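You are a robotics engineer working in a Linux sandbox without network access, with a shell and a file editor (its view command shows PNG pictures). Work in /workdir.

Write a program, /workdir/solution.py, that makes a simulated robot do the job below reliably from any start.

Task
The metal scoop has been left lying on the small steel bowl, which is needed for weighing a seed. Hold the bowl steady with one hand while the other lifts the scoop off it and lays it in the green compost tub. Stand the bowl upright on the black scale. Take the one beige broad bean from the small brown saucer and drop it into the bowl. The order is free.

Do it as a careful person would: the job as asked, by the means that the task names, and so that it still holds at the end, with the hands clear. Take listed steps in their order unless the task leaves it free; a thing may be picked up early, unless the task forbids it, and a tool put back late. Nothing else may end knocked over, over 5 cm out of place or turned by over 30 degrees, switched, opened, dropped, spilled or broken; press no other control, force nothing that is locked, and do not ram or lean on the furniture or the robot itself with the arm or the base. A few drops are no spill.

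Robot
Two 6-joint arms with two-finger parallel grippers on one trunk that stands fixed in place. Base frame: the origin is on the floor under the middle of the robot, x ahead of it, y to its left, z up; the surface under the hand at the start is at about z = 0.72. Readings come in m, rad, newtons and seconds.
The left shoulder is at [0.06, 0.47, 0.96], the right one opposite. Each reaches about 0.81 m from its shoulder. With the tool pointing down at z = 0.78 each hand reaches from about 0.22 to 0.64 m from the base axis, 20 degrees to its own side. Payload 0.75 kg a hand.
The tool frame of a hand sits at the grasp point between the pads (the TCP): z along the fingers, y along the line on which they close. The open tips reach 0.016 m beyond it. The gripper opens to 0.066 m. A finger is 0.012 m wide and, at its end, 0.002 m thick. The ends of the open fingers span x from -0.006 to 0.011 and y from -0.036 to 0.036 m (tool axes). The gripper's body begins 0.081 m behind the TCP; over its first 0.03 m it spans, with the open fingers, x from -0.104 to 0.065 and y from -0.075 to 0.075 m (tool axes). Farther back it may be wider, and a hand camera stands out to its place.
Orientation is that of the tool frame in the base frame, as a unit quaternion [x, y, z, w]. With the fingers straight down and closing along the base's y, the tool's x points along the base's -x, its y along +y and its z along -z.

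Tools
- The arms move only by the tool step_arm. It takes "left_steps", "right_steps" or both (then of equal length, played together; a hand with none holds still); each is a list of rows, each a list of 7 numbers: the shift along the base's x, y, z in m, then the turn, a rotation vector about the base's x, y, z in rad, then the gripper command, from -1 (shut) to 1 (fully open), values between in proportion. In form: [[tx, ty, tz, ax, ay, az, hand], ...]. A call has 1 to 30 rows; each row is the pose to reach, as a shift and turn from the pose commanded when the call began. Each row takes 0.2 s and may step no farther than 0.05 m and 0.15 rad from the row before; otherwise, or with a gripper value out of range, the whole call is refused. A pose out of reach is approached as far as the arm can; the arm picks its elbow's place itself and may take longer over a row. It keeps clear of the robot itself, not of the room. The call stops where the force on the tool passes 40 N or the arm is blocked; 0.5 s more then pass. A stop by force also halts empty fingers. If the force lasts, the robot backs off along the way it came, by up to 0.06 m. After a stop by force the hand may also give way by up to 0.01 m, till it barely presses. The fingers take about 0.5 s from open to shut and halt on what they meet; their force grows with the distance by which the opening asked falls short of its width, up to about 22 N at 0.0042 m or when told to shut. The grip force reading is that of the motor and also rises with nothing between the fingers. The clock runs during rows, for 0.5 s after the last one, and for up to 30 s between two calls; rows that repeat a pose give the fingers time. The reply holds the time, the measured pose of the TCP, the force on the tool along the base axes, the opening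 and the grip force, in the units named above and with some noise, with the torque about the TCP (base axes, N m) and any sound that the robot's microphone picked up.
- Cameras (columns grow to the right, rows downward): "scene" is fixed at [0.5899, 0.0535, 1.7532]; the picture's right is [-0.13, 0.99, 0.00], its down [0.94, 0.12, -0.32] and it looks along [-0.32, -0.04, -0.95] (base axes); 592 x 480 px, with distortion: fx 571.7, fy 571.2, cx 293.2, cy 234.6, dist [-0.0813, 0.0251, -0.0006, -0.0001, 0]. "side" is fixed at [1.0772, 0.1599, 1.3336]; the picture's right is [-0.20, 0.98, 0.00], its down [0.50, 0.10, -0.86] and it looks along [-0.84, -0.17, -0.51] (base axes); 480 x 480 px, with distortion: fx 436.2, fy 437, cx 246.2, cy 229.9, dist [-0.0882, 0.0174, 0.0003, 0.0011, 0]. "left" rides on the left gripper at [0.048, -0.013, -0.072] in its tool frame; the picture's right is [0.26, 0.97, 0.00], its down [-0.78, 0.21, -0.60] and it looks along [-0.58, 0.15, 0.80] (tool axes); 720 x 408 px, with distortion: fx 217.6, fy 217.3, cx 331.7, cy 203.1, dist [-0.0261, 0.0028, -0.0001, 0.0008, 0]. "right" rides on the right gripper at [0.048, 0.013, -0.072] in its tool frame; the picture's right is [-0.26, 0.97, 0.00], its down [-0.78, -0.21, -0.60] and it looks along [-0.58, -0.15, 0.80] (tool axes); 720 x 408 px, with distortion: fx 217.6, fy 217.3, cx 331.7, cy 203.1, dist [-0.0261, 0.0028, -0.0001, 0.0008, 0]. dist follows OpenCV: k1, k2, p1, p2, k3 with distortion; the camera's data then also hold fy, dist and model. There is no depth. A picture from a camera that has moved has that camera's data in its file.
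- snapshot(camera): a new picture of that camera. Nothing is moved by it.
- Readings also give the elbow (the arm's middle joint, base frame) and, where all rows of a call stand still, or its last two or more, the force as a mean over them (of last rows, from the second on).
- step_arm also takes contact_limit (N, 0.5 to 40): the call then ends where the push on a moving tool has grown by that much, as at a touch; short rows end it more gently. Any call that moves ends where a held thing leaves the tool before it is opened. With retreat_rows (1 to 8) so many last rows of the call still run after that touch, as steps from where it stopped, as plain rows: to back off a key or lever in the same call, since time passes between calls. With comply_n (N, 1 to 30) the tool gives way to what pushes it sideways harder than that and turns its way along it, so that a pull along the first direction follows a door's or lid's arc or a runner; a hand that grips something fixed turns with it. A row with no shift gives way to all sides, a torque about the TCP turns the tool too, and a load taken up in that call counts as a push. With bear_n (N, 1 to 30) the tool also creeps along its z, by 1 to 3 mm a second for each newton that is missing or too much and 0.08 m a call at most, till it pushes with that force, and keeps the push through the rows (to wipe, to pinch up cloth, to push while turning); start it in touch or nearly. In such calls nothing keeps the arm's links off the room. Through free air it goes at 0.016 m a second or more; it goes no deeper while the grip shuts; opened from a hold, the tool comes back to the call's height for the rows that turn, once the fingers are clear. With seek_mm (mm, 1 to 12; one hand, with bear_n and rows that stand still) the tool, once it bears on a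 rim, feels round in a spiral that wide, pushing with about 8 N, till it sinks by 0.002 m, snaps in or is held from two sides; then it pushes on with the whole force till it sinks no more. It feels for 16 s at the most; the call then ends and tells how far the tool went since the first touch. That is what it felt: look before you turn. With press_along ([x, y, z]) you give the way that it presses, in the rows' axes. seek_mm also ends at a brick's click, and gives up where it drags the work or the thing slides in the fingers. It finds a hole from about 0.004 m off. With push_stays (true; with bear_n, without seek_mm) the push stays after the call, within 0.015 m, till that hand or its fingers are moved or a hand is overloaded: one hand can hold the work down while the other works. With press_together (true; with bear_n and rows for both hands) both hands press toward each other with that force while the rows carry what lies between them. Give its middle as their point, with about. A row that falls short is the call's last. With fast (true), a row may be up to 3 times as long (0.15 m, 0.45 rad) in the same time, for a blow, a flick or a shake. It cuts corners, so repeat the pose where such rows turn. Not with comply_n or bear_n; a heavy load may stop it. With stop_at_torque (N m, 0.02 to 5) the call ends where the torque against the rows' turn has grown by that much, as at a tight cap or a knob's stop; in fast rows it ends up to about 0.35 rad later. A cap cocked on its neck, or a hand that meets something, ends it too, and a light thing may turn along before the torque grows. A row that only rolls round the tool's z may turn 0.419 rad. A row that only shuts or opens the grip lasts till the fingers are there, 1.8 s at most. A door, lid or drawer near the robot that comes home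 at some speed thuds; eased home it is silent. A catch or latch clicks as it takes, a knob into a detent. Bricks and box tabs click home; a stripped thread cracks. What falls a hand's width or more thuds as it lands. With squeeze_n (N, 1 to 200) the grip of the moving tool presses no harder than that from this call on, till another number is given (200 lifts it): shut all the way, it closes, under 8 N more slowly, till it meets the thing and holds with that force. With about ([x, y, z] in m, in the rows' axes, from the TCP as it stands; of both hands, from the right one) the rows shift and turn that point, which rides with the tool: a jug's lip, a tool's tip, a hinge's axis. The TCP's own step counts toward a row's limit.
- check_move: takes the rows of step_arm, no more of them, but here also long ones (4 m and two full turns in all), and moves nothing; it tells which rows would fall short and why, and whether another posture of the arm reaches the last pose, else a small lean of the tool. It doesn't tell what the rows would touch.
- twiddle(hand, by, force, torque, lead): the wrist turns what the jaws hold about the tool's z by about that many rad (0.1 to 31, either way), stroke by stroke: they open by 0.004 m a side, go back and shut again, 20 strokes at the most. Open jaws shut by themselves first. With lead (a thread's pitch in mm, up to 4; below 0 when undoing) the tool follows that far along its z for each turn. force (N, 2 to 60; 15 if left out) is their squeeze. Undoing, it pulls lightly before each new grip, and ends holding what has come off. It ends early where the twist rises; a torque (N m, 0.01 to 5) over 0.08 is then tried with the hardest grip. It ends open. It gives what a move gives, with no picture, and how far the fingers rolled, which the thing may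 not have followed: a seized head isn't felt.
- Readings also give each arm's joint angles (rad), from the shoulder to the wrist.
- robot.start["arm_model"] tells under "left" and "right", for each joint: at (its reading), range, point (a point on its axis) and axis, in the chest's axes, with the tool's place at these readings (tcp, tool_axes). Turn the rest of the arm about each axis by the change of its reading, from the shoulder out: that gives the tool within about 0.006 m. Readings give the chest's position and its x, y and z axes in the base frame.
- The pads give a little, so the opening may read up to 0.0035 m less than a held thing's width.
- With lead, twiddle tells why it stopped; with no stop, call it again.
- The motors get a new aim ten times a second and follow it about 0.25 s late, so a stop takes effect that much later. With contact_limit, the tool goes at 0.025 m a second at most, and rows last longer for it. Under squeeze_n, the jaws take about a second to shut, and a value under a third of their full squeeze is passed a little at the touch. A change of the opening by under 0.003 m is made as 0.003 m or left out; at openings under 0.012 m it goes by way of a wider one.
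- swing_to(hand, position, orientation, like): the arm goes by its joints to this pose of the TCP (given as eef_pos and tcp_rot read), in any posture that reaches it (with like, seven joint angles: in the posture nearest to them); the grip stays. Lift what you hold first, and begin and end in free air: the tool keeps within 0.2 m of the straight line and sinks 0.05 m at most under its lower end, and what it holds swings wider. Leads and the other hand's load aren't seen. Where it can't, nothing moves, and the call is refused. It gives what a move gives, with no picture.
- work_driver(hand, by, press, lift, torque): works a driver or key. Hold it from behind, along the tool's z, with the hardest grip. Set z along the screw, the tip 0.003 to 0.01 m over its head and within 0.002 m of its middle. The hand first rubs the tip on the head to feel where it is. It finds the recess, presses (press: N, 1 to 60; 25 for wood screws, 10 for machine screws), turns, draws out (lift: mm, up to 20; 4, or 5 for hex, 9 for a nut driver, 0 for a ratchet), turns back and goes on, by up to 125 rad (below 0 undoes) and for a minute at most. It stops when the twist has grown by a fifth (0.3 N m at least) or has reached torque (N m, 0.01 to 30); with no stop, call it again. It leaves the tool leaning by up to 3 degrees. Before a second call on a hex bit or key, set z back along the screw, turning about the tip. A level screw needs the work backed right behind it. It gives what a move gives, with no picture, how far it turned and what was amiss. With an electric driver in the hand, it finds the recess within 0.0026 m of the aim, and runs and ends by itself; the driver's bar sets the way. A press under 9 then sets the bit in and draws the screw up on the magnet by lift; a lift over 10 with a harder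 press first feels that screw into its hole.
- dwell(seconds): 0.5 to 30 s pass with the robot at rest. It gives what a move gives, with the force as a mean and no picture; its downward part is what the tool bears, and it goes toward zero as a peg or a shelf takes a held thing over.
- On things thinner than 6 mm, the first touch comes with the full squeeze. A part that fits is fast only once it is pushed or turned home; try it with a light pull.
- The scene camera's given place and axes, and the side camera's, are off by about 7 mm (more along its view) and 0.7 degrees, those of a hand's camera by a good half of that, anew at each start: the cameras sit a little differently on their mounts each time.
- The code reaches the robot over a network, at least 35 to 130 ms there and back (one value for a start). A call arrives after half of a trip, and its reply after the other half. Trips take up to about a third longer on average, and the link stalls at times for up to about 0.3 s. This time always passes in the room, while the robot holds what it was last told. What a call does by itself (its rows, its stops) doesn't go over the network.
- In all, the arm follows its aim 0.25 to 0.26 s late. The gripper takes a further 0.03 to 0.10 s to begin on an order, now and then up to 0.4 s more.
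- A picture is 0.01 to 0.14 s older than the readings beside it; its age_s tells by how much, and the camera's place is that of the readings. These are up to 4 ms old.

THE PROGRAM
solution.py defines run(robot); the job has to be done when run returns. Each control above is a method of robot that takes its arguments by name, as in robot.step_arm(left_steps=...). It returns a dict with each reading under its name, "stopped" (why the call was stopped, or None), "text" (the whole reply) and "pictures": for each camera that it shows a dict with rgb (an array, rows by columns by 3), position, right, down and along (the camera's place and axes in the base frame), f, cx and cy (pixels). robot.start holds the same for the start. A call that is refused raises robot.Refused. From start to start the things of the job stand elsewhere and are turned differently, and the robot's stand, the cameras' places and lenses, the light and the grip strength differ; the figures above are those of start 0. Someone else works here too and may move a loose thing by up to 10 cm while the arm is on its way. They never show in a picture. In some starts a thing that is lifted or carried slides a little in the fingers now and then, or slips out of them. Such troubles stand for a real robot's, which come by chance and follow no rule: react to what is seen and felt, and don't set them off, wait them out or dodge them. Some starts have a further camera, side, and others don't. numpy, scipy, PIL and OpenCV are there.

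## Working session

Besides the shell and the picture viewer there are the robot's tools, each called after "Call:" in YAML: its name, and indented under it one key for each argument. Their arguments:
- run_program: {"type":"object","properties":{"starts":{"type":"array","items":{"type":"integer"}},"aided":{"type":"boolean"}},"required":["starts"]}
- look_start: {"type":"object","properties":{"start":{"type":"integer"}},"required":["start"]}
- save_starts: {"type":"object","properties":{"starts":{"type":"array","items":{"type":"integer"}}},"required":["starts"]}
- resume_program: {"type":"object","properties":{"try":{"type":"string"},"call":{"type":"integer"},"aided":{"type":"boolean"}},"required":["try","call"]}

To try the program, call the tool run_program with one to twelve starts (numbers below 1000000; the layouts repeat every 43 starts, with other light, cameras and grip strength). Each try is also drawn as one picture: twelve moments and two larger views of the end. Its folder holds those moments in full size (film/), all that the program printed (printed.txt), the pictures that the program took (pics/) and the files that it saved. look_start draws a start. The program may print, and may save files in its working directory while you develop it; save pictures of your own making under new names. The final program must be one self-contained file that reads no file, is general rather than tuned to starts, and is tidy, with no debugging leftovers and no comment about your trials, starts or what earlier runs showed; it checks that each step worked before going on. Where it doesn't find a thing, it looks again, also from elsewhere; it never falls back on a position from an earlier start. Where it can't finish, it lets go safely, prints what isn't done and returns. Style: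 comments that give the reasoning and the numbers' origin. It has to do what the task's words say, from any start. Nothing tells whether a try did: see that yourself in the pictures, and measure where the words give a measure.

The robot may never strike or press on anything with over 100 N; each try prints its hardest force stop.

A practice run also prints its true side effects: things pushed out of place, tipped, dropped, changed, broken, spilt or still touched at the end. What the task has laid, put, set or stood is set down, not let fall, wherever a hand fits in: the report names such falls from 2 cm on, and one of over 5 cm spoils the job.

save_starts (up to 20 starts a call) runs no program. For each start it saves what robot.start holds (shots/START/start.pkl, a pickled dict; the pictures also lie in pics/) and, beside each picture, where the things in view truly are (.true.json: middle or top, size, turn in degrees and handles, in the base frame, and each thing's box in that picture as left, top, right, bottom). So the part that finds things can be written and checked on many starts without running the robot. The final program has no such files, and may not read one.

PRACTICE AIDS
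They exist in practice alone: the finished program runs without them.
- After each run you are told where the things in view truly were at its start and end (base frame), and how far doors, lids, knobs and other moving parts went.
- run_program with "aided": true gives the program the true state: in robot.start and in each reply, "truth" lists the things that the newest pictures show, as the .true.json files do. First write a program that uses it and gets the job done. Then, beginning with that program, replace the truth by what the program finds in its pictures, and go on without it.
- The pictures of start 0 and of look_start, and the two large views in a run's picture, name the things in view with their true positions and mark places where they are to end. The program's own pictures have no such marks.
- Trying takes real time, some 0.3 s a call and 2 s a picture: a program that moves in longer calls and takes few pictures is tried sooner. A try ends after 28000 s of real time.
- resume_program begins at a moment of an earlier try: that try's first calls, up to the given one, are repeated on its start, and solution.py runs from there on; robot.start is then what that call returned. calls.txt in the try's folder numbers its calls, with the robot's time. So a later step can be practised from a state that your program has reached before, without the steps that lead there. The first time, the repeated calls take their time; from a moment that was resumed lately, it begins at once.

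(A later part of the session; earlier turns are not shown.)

Call:
run_program:
  starts: [1001,2003,3005,4007,5011,6013,7019,8023]

```text
start 1001: the program ran to its end; ended at 280 s after 167 calls; force stops 0; side effects: broad bean seed was let fall 5 cm into its place; picture: runs/026_start1001/film.png
truly, at the start (base frame, m): weighing dish middle [0.355, 0.0, 0.743], turned -90.0 degrees; compost scoop middle [0.355, -0.01, 0.778], turned -89.0 degrees; compost tub middle [0.313, 0.313, 0.765], turned 85.0 degrees; seed scale pan top [0.343, -0.25, 0.738], turned -90.0 degrees; broad bean seed middle [0.23, -0.1, 0.727], turned -90.0 degrees; wire card holder middle [0.587, -0.33, 0.983], turned -90.0 degrees; seed scale middle [0.325, -0.25, 0.729], turned -90.0 degrees; comfrey leaves middle [0.571, 0.266, 0.861], turned to 0.0 degrees (shut 0.0, open 75.0); tansy leaves middle [0.615, -0.141, 0.844], turned to 0.1 degrees (shut 0.0, open 75.0); tansy leaves middle [0.59, 0.032, 0.844], turned to -0.0 degrees (shut 0.0, open 75.0); seed scale tare button middle [0.239, -0.305, 0.739], slid to -0.0 (shut 0.0, open 0.002); comfrey leaves middle [0.566, 0.311, 0.871], turned to 0.2 degrees (shut 0.0, open 75.0); tansy leaves middle [0.575, -0.02, 0.842], turned to 0.3 degrees (shut 0.0, open 75.0); tansy leaves middle [0.616, -0.088, 0.831], turned to 0.0 degrees (shut 0.0, open 75.0); bean saucer middle [0.23, -0.1, 0.73], turned -90.0 degrees; tansy plant middle [0.618, -0.119, 0.766], turned -86.0 degrees
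truly, at the end (base frame, m): weighing dish middle [0.345, -0.251, 0.761], turned -141.0 degrees; compost scoop middle [0.295, 0.3, 0.761], turned -129.0 degrees; compost tub middle [0.312, 0.313, 0.765], turned 85.0 degrees; seed scale pan top [0.343, -0.25, 0.738], turned -90.0 degrees; broad bean seed middle [0.347, -0.273, 0.745], turned -23.0 degrees; wire card holder middle [0.587, -0.33, 0.983], turned -90.0 degrees; seed scale tare button middle [0.239, -0.305, 0.739], slid to -0.0 (shut 0.0, open 0.002); comfrey leaves middle [0.557, 0.41, 0.88], turned to 0.6 degrees (shut 0.0, open 75.0); comfrey leaves middle [0.566, 0.311, 0.871], turned to 0.2 degrees (shut 0.0, open 75.0); seed scale middle [0.325, -0.25, 0.729], turned -90.0 degrees; comfrey leaves middle [0.571, 0.266, 0.861], turned to 0.0 degrees (shut 0.0, open 75.0); comfrey leaves middle [0.591, 0.385, 0.872], turned to -0.3 degrees (shut 0.0, open 75.0); tagetes leaves middle [0.619, -0.439, 0.882], turned to 0.1 degrees (shut 0.0, open 75.0); comfrey plant middle [0.572, 0.284, 0.769], turned -93.0 degrees; comfrey plant middle [0.58, 0.402, 0.769], turned -87.0 degrees; tagetes leaves middle [0.614, -0.536, 0.88], turned to -0.0 degrees (shut 0.0, open 75.0)
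truly, parts that move: comfrey leaves turns from 0 (shut) to 75 (open) degrees: 0 at the start, 0 to 0.2 on the way, 0 at the end; tansy leaves turns from 0 (shut) to 75 (open) degrees: 0.1 at the start, 0 to 0.1 on the way, 0 at the end; tansy leaves turns from 0 (shut) to 75 (open) degrees: -0 at the start, -0 to 0.3 on the way, 0.3 at the end; seed scale tare button slides from 0 (shut) to 2 (open) mm: -0 at the start, -0 to -0 on the way, -0 at the end; comfrey leaves turns from 0 (shut) to 75 (open) degrees: 0.6 at the start, -0.3 to 0.6 on the way, -0.3 at the end; tagetes leaves turns from 0 (shut) to 75 (open) degrees: 0.1 at the start, 0.1 to 0.1 on the way, 0.1 at the end; tagetes leaves turns from 0 (shut) to 75 (open) degrees: -0 at the start, -0 to -0 on the way, -0 at the end; tansy leaves turns from 0 (shut) to 75 (open) degrees: 0.1 at the start, 0.1 to 0.3 on the way, 0.1 at the end
move_bean: the right arm was stopped: stopped in row 8 (right hand): the held thing left the tool; the commanded pose is now the measured one
Done.

start 2003: the program ran to its end; ended at 287 s after 168 calls; force stops 0; side effects: none; picture: runs/026_start2003/film.png
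truly, at the start (base frame, m): weighing dish middle [0.455, -0.05, 0.743], turned -90.0 degrees; compost scoop middle [0.455, -0.06, 0.778], turned -89.0 degrees; compost tub middle [0.347, 0.321, 0.765], turned 114.0 degrees; seed scale pan top [0.443, -0.3, 0.738], turned -90.0 degrees; broad bean seed middle [0.33, -0.15, 0.727], turned -90.0 degrees; bean saucer middle [0.33, -0.15, 0.73], turned -90.0 degrees; seed scale middle [0.425, -0.3, 0.729], turned -90.0 degrees; seed scale tare button middle [0.339, -0.355, 0.739], slid to -0.0 (shut 0.0, open 0.002); comfrey leaves middle [0.671, 0.216, 0.861], turned to 0.0 degrees (shut 0.0, open 75.0); comfrey leaves middle [0.666, 0.261, 0.871], turned to 0.2 degrees (shut 0.0, open 75.0); tansy leaves middle [0.674, -0.07, 0.842], turned to 0.3 degrees (shut 0.0, open 75.0); comfrey leaves middle [0.657, 0.36, 0.88], turned to 0.6 degrees (shut 0.0, open 75.0); wire card holder middle [0.687, -0.38, 0.983], turned -90.0 degrees; tansy leaves middle [0.69, -0.018, 0.844], turned to -0.0 degrees (shut 0.0, open 75.0); tansy leaves middle [0.715, -0.191, 0.844], turned to 0.1 degrees (shut 0.0, open 75.0); comfrey leaves middle [0.691, 0.335, 0.872], turned to -0.3 degrees (shut 0.0, open 75.0)
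truly, at the end (base frame, m): weighing dish middle [0.461, -0.304, 0.761], turned -128.0 degrees; compost scoop middle [0.333, 0.322, 0.759], turned -99.0 degrees; compost tub middle [0.347, 0.321, 0.765], turned 114.0 degrees; seed scale pan top [0.443, -0.3, 0.738], turned -90.0 degrees; broad bean seed middle [0.464, -0.307, 0.745], turned -89.0 degrees; seed scale tare button middle [0.339, -0.355, 0.739], slid to -0.0 (shut 0.0, open 0.002); seed scale middle [0.425, -0.3, 0.729], turned -90.0 degrees; bean saucer middle [0.331, -0.15, 0.73], turned -90.0 degrees; comfrey leaves middle [0.657, 0.36, 0.88], turned to 0.6 degrees (shut 0.0, open 75.0); wire card holder middle [0.687, -0.38, 0.983], turned -90.0 degrees; comfrey leaves middle [0.666, 0.261, 0.871], turned to 0.2 degrees (shut 0.0, open 75.0); comfrey leaves middle [0.691, 0.335, 0.872], turned to -0.3 degrees (shut 0.0, open 75.0); comfrey leaves middle [0.671, 0.216, 0.861], turned to 0.0 degrees (shut 0.0, open 75.0)
truly, parts that move: seed scale tare button slides from 0 (shut) to 2 (open) mm: -0 at the start, -0 to -0 on the way, -0 at the end; comfrey leaves turns from 0 (shut) to 75 (open) degrees: 0 at the start, 0 to 0.2 on the way, 0 at the end; tansy leaves turns from 0 (shut) to 75 (open) degrees: 0.3 at the start, -0 to 0.3 on the way, 0.3 at the end; comfrey leaves turns from 0 (shut) to 75 (open) degrees: 0.6 at the start, -0.3 to 0.6 on the way, -0.3 at the end; tansy leaves turns from 0 (shut) to 75 (open) degrees: 0.1 at the start, 0 to 0.1 on the way, 0 at the end; tagetes leaves turns from 0 (shut) to 75 (open) degrees: 0.1 at the start, 0.1 to 0.1 on the way, 0.1 at the end; comfrey leaves turns from 0 (shut) to 75 (open) degrees: 0.6 at the start, 0 to 0.6 on the way, 0.6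 at the end; tansy leaves turns from 0 (shut) to 75 (open) degrees: 0.3 at the start, 0.3 to 0.3 on the way, 0.3 at the end
move_bowl: the bowl does not stand on the scale's pan
move_bowl: the bowl is not where it was
Done.

start 3005: the program ran to its end; ended at 258 s after 154 calls; force stops 0; side effects: none; picture: runs/026_start3005/film.png
truly, at the start (base frame, m): weighing dish middle [0.455, -0.05, 0.743], turned -90.0 degrees; compost scoop middle [0.455, -0.06, 0.778], turned -89.0 degrees; compost tub middle [0.373, 0.213, 0.765], turned 1.0 degrees; seed scale pan top [0.443, -0.3, 0.738], turned -90.0 degrees; broad bean seed middle [0.33, -0.15, 0.727], turned -90.0 degrees; bean saucer middle [0.33, -0.15, 0.73], turned -90.0 degrees; seed scale tare button middle [0.339, -0.355, 0.739], slid to -0.0 (shut 0.0, open 0.002); seed scale middle [0.425, -0.3, 0.729], turned -90.0 degrees; comfrey leaves middle [0.671, 0.216, 0.861], turned to 0.0 degrees (shut 0.0, open 75.0); comfrey leaves middle [0.666, 0.261, 0.871], turned to 0.2 degrees (shut 0.0, open 75.0); tansy leaves middle [0.69, -0.018, 0.844], turned to -0.0 degrees (shut 0.0, open 75.0); tansy leaves middle [0.674, -0.07, 0.842], turned to 0.3 degrees (shut 0.0, open 75.0); comfrey leaves middle [0.657, 0.36, 0.88], turned to 0.6 degrees (shut 0.0, open 75.0); wire card holder middle [0.687, -0.38, 0.983], turned -90.0 degrees; comfrey plant middle [0.672, 0.234, 0.769], turned -93.0 degrees
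truly, at the end (base frame, m): weighing dish middle [0.448, -0.297, 0.761], turned -132.0 degrees; compost scoop middle [0.38, 0.199, 0.762], turned -153.0 degrees; compost tub middle [0.373, 0.213, 0.765], turned 1.0 degrees; seed scale pan top [0.443, -0.3, 0.738], turned -90.0 degrees; broad bean seed middle [0.449, -0.3, 0.745], turned -95.0 degrees; seed scale tare button middle [0.339, -0.355, 0.739], slid to -0.0 (shut 0.0, open 0.002); seed scale middle [0.425, -0.3, 0.729], turned -90.0 degrees; bean saucer middle [0.331, -0.148, 0.73], turned -90.0 degrees; comfrey leaves middle [0.657, 0.36, 0.88], turned to 0.6 degrees (shut 0.0, open 75.0); wire card holder middle [0.687, -0.38, 0.983], turned -90.0 degrees; comfrey leaves middle [0.666, 0.261, 0.871], turned to 0.2 degrees (shut 0.0, open 75.0); comfrey leaves middle [0.691, 0.335, 0.872], turned to -0.3 degrees (shut 0.0, open 75.0); comfrey leaves middle [0.671, 0.216, 0.861], turned to 0.0 degrees (shut 0.0, open 75.0)
truly, parts that move: seed scale tare button slides from 0 (shut) to 2 (open) mm: -0 at the start, -0 to -0 on the way, -0 at the end; comfrey leaves turns from 0 (shut) to 75 (open) degrees: 0 at the start, 0 to 0.2 on the way, 0 at the end; tansy leaves turns from 0 (shut) to 75 (open) degrees: -0 at the start, -0 to 0.3 on the way, 0.3 at the end; comfrey leaves turns from 0 (shut) to 75 (open) degrees: 0.6 at the start, -0.3 to 0.6 on the way, -0.3 at the end; tansy leaves turns from 0 (shut) to 75 (open) degrees: 0.1 at the start, 0 to 0.1 on the way, 0 at the end; tagetes leaves turns from 0 (shut) to 75 (open) degrees: 0.1 at the start, 0.1 to 0.1 on the way, 0.1 at the end; comfrey leaves turns from 0 (shut) to 75 (open) degrees: 0.6 at the start, 0 to 0.6 on the way, 0.6 at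 the end; tansy leaves turns from 0 (shut) to 75 (open) degrees: 0.3 at the start, 0.3 to 0.3 on the way, 0.3 at the end
Done.

start 4007: the program ran to its end; ended at 249 s after 147 calls; force stops 0; side effects: none; picture: runs/026_start4007/film.png
truly, at the start (base frame, m): weighing dish middle [0.405, -0.05, 0.743], turned -90.0 degrees; compost scoop middle [0.405, -0.06, 0.778], turned -89.0 degrees; compost tub middle [0.338, 0.245, 0.765], turned -27.0 degrees; seed scale pan top [0.393, -0.3, 0.738], turned -90.0 degrees; broad bean seed middle [0.28, -0.15, 0.727], turned -90.0 degrees; tansy leaves middle [0.64, -0.018, 0.844], turned to -0.0 degrees (shut 0.0, open 75.0); comfrey leaves middle [0.621, 0.216, 0.861], turned to 0.0 degrees (shut 0.0, open 75.0); tansy leaves middle [0.624, -0.07, 0.842], turned to 0.3 degrees (shut 0.0, open 75.0); bean saucer middle [0.28, -0.15, 0.73], turned -90.0 degrees; wire card holder middle [0.637, -0.38, 0.983], turned -90.0 degrees; comfrey leaves middle [0.616, 0.261, 0.871], turned to 0.2 degrees (shut 0.0, open 75.0); seed scale middle [0.375, -0.3, 0.729], turned -90.0 degrees; seed scale tare button middle [0.289, -0.355, 0.739], slid to -0.0 (shut 0.0, open 0.002); tansy plant middle [0.638, -0.043, 0.766], turned -93.0 degrees; comfrey plant middle [0.622, 0.234, 0.769], turned -93.0 degrees; tansy leaves middle [0.738, 0.039, 0.879], turned to 0.3 degrees (shut 0.0, open 75.0)
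truly, at the end (base frame, m): weighing dish middle [0.395, -0.298, 0.761], turned -139.0 degrees; compost scoop middle [0.344, 0.247, 0.763], turned -57.0 degrees; compost tub middle [0.338, 0.245, 0.765], turned -27.0 degrees; seed scale pan top [0.393, -0.3, 0.738], turned -90.0 degrees; broad bean seed middle [0.398, -0.311, 0.745], turned -75.0 degrees; seed scale tare button middle [0.289, -0.355, 0.739], slid to -0.0 (shut 0.0, open 0.002); seed scale middle [0.375, -0.3, 0.729], turned -90.0 degrees; comfrey leaves middle [0.607, 0.36, 0.88], turned to 0.6 degrees (shut 0.0, open 75.0); wire card holder middle [0.637, -0.38, 0.983], turned -90.0 degrees; bean saucer middle [0.276, -0.15, 0.73], turned -90.0 degrees; comfrey leaves middle [0.616, 0.261, 0.871], turned to 0.2 degrees (shut 0.0, open 75.0); comfrey leaves middle [0.641, 0.335, 0.872], turned to -0.3 degrees (shut 0.0, open 75.0); comfrey leaves middle [0.621, 0.216, 0.861], turned to 0.0 degrees (shut 0.0, open 75.0); tagetes leaves middle [0.669, -0.489, 0.882], turned to 0.1 degrees (shut 0.0, open 75.0); comfrey plant middle [0.63, 0.352, 0.769], turned -87.0 degrees
truly, parts that move: tansy leaves turns from 0 (shut) to 75 (open) degrees: -0 at the start, -0 to 0.3 on the way, 0.3 at the end; comfrey leaves turns from 0 (shut) to 75 (open) degrees: 0 at the start, 0 to 0.2 on the way, 0 at the end; seed scale tare button slides from 0 (shut) to 2 (open) mm: -0 at the start, -0 to -0 on the way, -0 at the end; tansy leaves turns from 0 (shut) to 75 (open) degrees: 0.3 at the start, 0.3 to 0.3 on the way, 0.3 at the end; comfrey leaves turns from 0 (shut) to 75 (open) degrees: 0.6 at the start, -0.3 to 0.6 on the way, -0.3 at the end; tansy leaves turns from 0 (shut) to 75 (open) degrees: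 0.1 at the start, 0 to 0.1 on the way, 0 at the end; tagetes leaves turns from 0 (shut) to 75 (open) degrees: 0.1 at the start, 0.1 to 0.1 on the way, 0.1 at the end; comfrey leaves turns from 0 (shut) to 75 (open) degrees: 0 at the start, 0 to 0.6 on the way, 0.6 at the end
Done.

start 5011: the program ran to its end; ended at 246 s after 133 calls; force stops 0; side effects: none; picture: runs/026_start5011/film.png
truly, at the start (base frame, m): weighing dish middle [0.455, -0.05, 0.743], turned -90.0 degrees; compost scoop middle [0.455, -0.059, 0.778], turned -89.0 degrees; compost tub middle [0.395, 0.245, 0.765], turned 76.0 degrees; seed scale pan top [0.443, -0.3, 0.738], turned -90.0 degrees; broad bean seed middle [0.33, -0.15, 0.727], turned -90.0 degrees; bean saucer middle [0.33, -0.15, 0.73], turned -90.0 degrees; seed scale middle [0.425, -0.3, 0.729], turned -90.0 degrees; seed scale tare button middle [0.339, -0.355, 0.739], slid to -0.0 (shut 0.0, open 0.002); wire card holder middle [0.687, -0.38, 0.983], turned -90.0 degrees; comfrey leaves middle [0.671, 0.216, 0.861], turned to 0.0 degrees (shut 0.0, open 75.0); comfrey leaves middle [0.666, 0.261, 0.871], turned to 0.2 degrees (shut 0.0, open 75.0); tansy leaves middle [0.675, -0.07, 0.842], turned to 0.3 degrees (shut 0.0, open 75.0); tansy leaves middle [0.715, -0.191, 0.844], turned to 0.1 degrees (shut 0.0, open 75.0); tansy leaves middle [0.69, -0.017, 0.844], turned to -0.0 degrees (shut 0.0, open 75.0); tansy leaves middle [0.716, -0.138, 0.831], turned to 0.0 degrees (shut 0.0, open 75.0); comfrey leaves middle [0.657, 0.36, 0.88], turned to 0.6 degrees (shut 0.0, open 75.0)
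truly, at the end (base frame, m): weighing dish middle [0.446, -0.295, 0.761], turned -132.0 degrees; compost scoop middle [0.382, 0.25, 0.762], turned -138.0 degrees; compost tub middle [0.393, 0.245, 0.765], turned 75.0 degrees; seed scale pan top [0.443, -0.3, 0.738], turned -90.0 degrees; broad bean seed middle [0.447, -0.295, 0.745], turned -75.0 degrees; seed scale tare button middle [0.339, -0.355, 0.739], slid to -0.0 (shut 0.0, open 0.002); seed scale middle [0.425, -0.3, 0.729], turned -90.0 degrees; bean saucer middle [0.327, -0.148, 0.73], turned -90.0 degrees; comfrey leaves middle [0.657, 0.36, 0.88], turned to 0.6 degrees (shut 0.0, open 75.0); wire card holder middle [0.687, -0.38, 0.983], turned -90.0 degrees; comfrey leaves middle [0.666, 0.261, 0.871], turned to 0.2 degrees (shut 0.0, open 75.0); comfrey leaves middle [0.691, 0.336, 0.872], turned to -0.3 degrees (shut 0.0, open 75.0); comfrey leaves middle [0.671, 0.216, 0.861], turned to 0.0 degrees (shut 0.0, open 75.0)
truly, parts that move: seed scale tare button slides from 0 (shut) to 2 (open) mm: -0 at the start, -0 to -0 on the way, -0 at the end; comfrey leaves turns from 0 (shut) to 75 (open) degrees: 0 at the start, 0 to 0.2 on the way, 0 at the end; tansy leaves turns from 0 (shut) to 75 (open) degrees: 0.3 at the start, -0 to 0.3 on the way, -0 at the end; tansy leaves turns from 0 (shut) to 75 (open) degrees: 0.1 at the start, 0 to 0.1 on the way, 0 at the end; comfrey leaves turns from 0 (shut) to 75 (open) degrees: 0.6 at the start, -0.3 to 0.6 on the way, -0.3 at the end; tagetes leaves turns from 0 (shut) to 75 (open) degrees: 0.1 at the start, 0.1 to 0.1 on the way, 0.1 at the end; comfrey leaves turns from 0 (shut) to 75 (open) degrees: 0 at the start, 0 to 0.6 on the way, 0.6 at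 the end; tansy leaves turns from 0 (shut) to 75 (open) degrees: 0.3 at the start, 0.3 to 0.3 on the way, 0.3 at the end
Done.

start 6013: the program ran to its end; ended at 236 s after 143 calls; force stops 0; side effects: none; picture: runs/026_start6013/film.png
truly, at the start (base frame, m): weighing dish middle [0.405, 0.0, 0.743], turned -90.0 degrees; compost scoop middle [0.405, -0.009, 0.778], turned -89.0 degrees; compost tub middle [0.365, 0.342, 0.765], turned -80.0 degrees; seed scale pan top [0.393, -0.25, 0.738], turned -90.0 degrees; broad bean seed middle [0.28, -0.1, 0.727], turned -90.0 degrees; seed scale middle [0.375, -0.25, 0.729], turned -90.0 degrees; seed scale tare button middle [0.289, -0.305, 0.739], slid to -0.0 (shut 0.0, open 0.002); bean saucer middle [0.28, -0.1, 0.73], turned -90.0 degrees; wire card holder middle [0.637, -0.33, 0.983], turned -90.0 degrees; tansy leaves middle [0.665, -0.141, 0.844], turned to 0.1 degrees (shut 0.0, open 75.0); tansy leaves middle [0.625, -0.02, 0.842], turned to 0.3 degrees (shut 0.0, open 75.0); tansy leaves middle [0.666, -0.089, 0.831], turned to 0.0 degrees (shut 0.0, open 75.0); tansy plant middle [0.668, -0.119, 0.766], turned -86.0 degrees; tansy leaves middle [0.64, 0.032, 0.844], turned to -0.0 degrees (shut 0.0, open 75.0); tagetes leaves middle [0.669, -0.439, 0.882], turned to 0.1 degrees (shut 0.0, open 75.0); tansy plant middle [0.638, 0.007, 0.766], turned -93.0 degrees
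truly, at the end (base frame, m): weighing dish middle [0.402, -0.247, 0.761], turned -136.0 degrees; compost scoop middle [0.359, 0.345, 0.761], turned -114.0 degrees; compost tub middle [0.365, 0.342, 0.765], turned -80.0 degrees; seed scale pan top [0.393, -0.25, 0.738], turned -90.0 degrees; broad bean seed middle [0.398, -0.247, 0.745], turned -81.0 degrees; seed scale tare button middle [0.289, -0.305, 0.739], slid to -0.0 (shut 0.0, open 0.002); seed scale middle [0.375, -0.25, 0.729], turned -90.0 degrees; wire card holder middle [0.637, -0.33, 0.983], turned -90.0 degrees; comfrey leaves middle [0.607, 0.41, 0.88], turned to 0.6 degrees (shut 0.0, open 75.0); comfrey leaves middle [0.616, 0.311, 0.871], turned to 0.2 degrees (shut 0.0, open 75.0); comfrey leaves middle [0.621, 0.266, 0.861], turned to 0.0 degrees (shut 0.0, open 75.0); comfrey leaves middle [0.641, 0.385, 0.872], turned to -0.3 degrees (shut 0.0, open 75.0); bean saucer middle [0.278, -0.098, 0.73], turned -90.0 degrees; tagetes leaves middle [0.669, -0.439, 0.882], turned to 0.1 degrees (shut 0.0, open 75.0); comfrey plant middle [0.622, 0.284, 0.769], turned -93.0 degrees; comfrey plant middle [0.63, 0.402, 0.769], turned -87.0 degrees
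truly, parts that move: seed scale tare button slides from 0 (shut) to 2 (open) mm: -0 at the start, -0 to -0 on the way, -0 at the end; tansy leaves turns from 0 (shut) to 75 (open) degrees: 0.1 at the start, 0 to 0.1 on the way, 0 at the end; tansy leaves turns from 0 (shut) to 75 (open) degrees: 0.3 at the start, -0 to 0.3 on the way, 0.3 at the end; tagetes leaves turns from 0 (shut) to 75 (open) degrees: 0.1 at the start, 0.1 to 0.1 on the way, 0.1 at the end; comfrey leaves turns from 0 (shut) to 75 (open) degrees: 0.6 at the start, -0.3 to 0.6 on the way, -0.3 at the end; comfrey leaves turns from 0 (shut) to 75 (open) degrees: 0.2 at the start, 0 to 0.2 on the way, 0 at the end; tansy leaves turns from 0 (shut) to 75 (open) degrees: 0.3 at the start, 0.3 to 0.3 on the way, 0.3 at the end; comfrey leaves turns from 0 (shut) to 75 (open) degrees: 0 at the start, 0 to 0.6 on the way, 0.6 at the end
Done.

start 7019: the program ran to its end; ended at 257 s after 155 calls; force stops 0; side effects: none; picture: runs/026_start7019/film.png
truly, at the start (base frame, m): weighing dish middle [0.455, -0.05, 0.743], turned -90.0 degrees; compost scoop middle [0.455, -0.06, 0.778], turned -89.0 degrees; compost tub middle [0.336, 0.315, 0.765], turned -96.0 degrees; seed scale pan top [0.443, -0.3, 0.738], turned -90.0 degrees; broad bean seed middle [0.33, -0.15, 0.727], turned -90.0 degrees; bean saucer middle [0.33, -0.15, 0.73], turned -90.0 degrees; comfrey leaves middle [0.671, 0.216, 0.861], turned to 0.0 degrees (shut 0.0, open 75.0); comfrey leaves middle [0.666, 0.261, 0.871], turned to 0.2 degrees (shut 0.0, open 75.0); seed scale middle [0.425, -0.3, 0.729], turned -90.0 degrees; seed scale tare button middle [0.339, -0.355, 0.739], slid to -0.0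 (shut 0.0, open 0.002); tansy leaves middle [0.69, -0.018, 0.844], turned to -0.0 degrees (shut 0.0, open 75.0); tansy leaves middle [0.674, -0.07, 0.842], turned to 0.3 degrees (shut 0.0, open 75.0); comfrey plant middle [0.672, 0.234, 0.769], turned -93.0 degrees; comfrey leaves middle [0.657, 0.36, 0.88], turned to 0.6 degrees (shut 0.0, open 75.0); comfrey leaves middle [0.691, 0.335, 0.872], turned to -0.3 degrees (shut 0.0, open 75.0); tansy plant middle [0.688, -0.043, 0.766], turned -93.0 degrees
truly, at the end (base frame, m): weighing dish middle [0.448, -0.3, 0.761], turned -139.0 degrees; compost scoop middle [0.339, 0.318, 0.763], turned -128.0 degrees; compost tub middle [0.336, 0.315, 0.765], turned -96.0 degrees; seed scale pan top [0.443, -0.3, 0.738], turned -90.0 degrees; broad bean seed middle [0.444, -0.307, 0.745], turned -70.0 degrees; seed scale tare button middle [0.339, -0.355, 0.739], slid to -0.0 (shut 0.0, open 0.002); seed scale middle [0.425, -0.3, 0.729], turned -90.0 degrees; bean saucer middle [0.328, -0.15, 0.73], turned -90.0 degrees; comfrey leaves middle [0.657, 0.36, 0.88], turned to 0.6 degrees (shut 0.0, open 75.0); wire card holder middle [0.687, -0.38, 0.983], turned -90.0 degrees; comfrey leaves middle [0.666, 0.261, 0.871], turned to 0.2 degrees (shut 0.0, open 75.0); comfrey leaves middle [0.691, 0.335, 0.872], turned to -0.3 degrees (shut 0.0, open 75.0); comfrey leaves middle [0.671, 0.216, 0.861], turned to 0.0 degrees (shut 0.0, open 75.0)
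truly, parts that move: comfrey leaves turns from 0 (shut) to 75 (open) degrees: 0 at the start, 0 to 0.2 on the way, 0 at the end; seed scale tare button slides from 0 (shut) to 2 (open) mm: -0 at the start, -0 to -0 on the way, -0 at the end; tansy leaves turns from 0 (shut) to 75 (open) degrees: -0 at the start, -0 to 0.3 on the way, -0 at the end; comfrey leaves turns from 0 (shut) to 75 (open) degrees: 0.6 at the start, -0.3 to 0.6 on the way, -0.3 at the end; tansy leaves turns from 0 (shut) to 75 (open) degrees: 0.3 at the start, 0.3 to 0.3 on the way, 0.3 at the end; tansy leaves turns from 0 (shut) to 75 (open) degrees: 0.1 at the start, 0 to 0.1 on the way, 0 at the end; tagetes leaves turns from 0 (shut) to 75 (open) degrees: 0.1 at the start, 0.1 to 0.1 on the way, 0.1 at the end; comfrey leaves turns from 0 (shut) to 75 (open) degrees: 0.6 at the start, 0 to 0.6 on the way, 0.6 at the end
Done.

start 8023: the program ran to its end; ended at 261 s after 154 calls; force stops 0; side effects: none; picture: runs/026_start8023/film.png
truly, at the start (base frame, m): weighing dish middle [0.455, -0.05, 0.743], turned -90.0 degrees; compost scoop middle [0.455, -0.059, 0.778], turned -89.0 degrees; compost tub middle [0.347, 0.321, 0.765], turned 114.0 degrees; seed scale pan top [0.443, -0.3, 0.738], turned -90.0 degrees; broad bean seed middle [0.33, -0.15, 0.727], turned -90.0 degrees; bean saucer middle [0.33, -0.15, 0.73], turned -90.0 degrees; seed scale middle [0.425, -0.3, 0.729], turned -90.0 degrees; seed scale tare button middle [0.339, -0.355, 0.739], slid to -0.0 (shut 0.0, open 0.002); comfrey leaves middle [0.671, 0.216, 0.861], turned to 0.0 degrees (shut 0.0, open 75.0); wire card holder middle [0.687, -0.38, 0.983], turned -90.0 degrees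; tansy leaves middle [0.69, -0.018, 0.844], turned to -0.0 degrees (shut 0.0, open 75.0); comfrey leaves middle [0.666, 0.261, 0.871], turned to 0.2 degrees (shut 0.0, open 75.0); tansy leaves middle [0.674, -0.07, 0.842], turned to 0.3 degrees (shut 0.0, open 75.0); tansy leaves middle [0.715, -0.191, 0.844], turned to 0.1 degrees (shut 0.0, open 75.0); tansy leaves middle [0.716, -0.139, 0.831], turned to 0.0 degrees (shut 0.0, open 75.0); comfrey plant middle [0.672, 0.234, 0.769], turned -93.0 degrees
truly, at the end (base frame, m): weighing dish middle [0.451, -0.295, 0.761], turned -129.0 degrees; compost scoop middle [0.327, 0.324, 0.761], turned -100.0 degrees; compost tub middle [0.347, 0.321, 0.765], turned 114.0 degrees; seed scale pan top [0.443, -0.3, 0.738], turned -90.0 degrees; broad bean seed middle [0.455, -0.295, 0.745], turned -97.0 degrees; seed scale tare button middle [0.339, -0.355, 0.739], slid to -0.0 (shut 0.0, open 0.002); seed scale middle [0.425, -0.3, 0.729], turned -90.0 degrees; bean saucer middle [0.338, -0.148, 0.73], turned -90.0 degrees; comfrey leaves middle [0.657, 0.36, 0.88], turned to 0.6 degrees (shut 0.0, open 75.0); wire card holder middle [0.687, -0.38, 0.983], turned -90.0 degrees; comfrey leaves middle [0.666, 0.261, 0.871], turned to 0.2 degrees (shut 0.0, open 75.0); comfrey leaves middle [0.691, 0.335, 0.872], turned to -0.3 degrees (shut 0.0, open 75.0); comfrey leaves middle [0.671, 0.216, 0.861], turned to 0.0 degrees (shut 0.0, open 75.0)
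truly, parts that move: seed scale tare button slides from 0 (shut) to 2 (open) mm: -0 at the start, -0 to -0 on the way, -0 at the end; comfrey leaves turns from 0 (shut) to 75 (open) degrees: 0 at the start, 0 to 0.2 on the way, 0 at the end; tansy leaves turns from 0 (shut) to 75 (open) degrees: -0 at the start, -0 to 0.3 on the way, 0.3 at the end; tansy leaves turns from 0 (shut) to 75 (open) degrees: 0.1 at the start, 0 to 0.1 on the way, 0 at the end; comfrey leaves turns from 0 (shut) to 75 (open) degrees: 0.6 at the start, -0.3 to 0.6 on the way, -0.3 at the end; tagetes leaves turns from 0 (shut) to 75 (open) degrees: 0.1 at the start, 0.1 to 0.1 on the way, 0.1 at the end; comfrey leaves turns from 0 (shut) to 75 (open) degrees: 0 at the start, 0 to 0.6 on the way, 0.6 at the end; tansy leaves turns from 0 (shut) to 75 (open) degrees: 0.3 at the start, 0.3 to 0.3 on the way, 0.3 at the end
Done.
```

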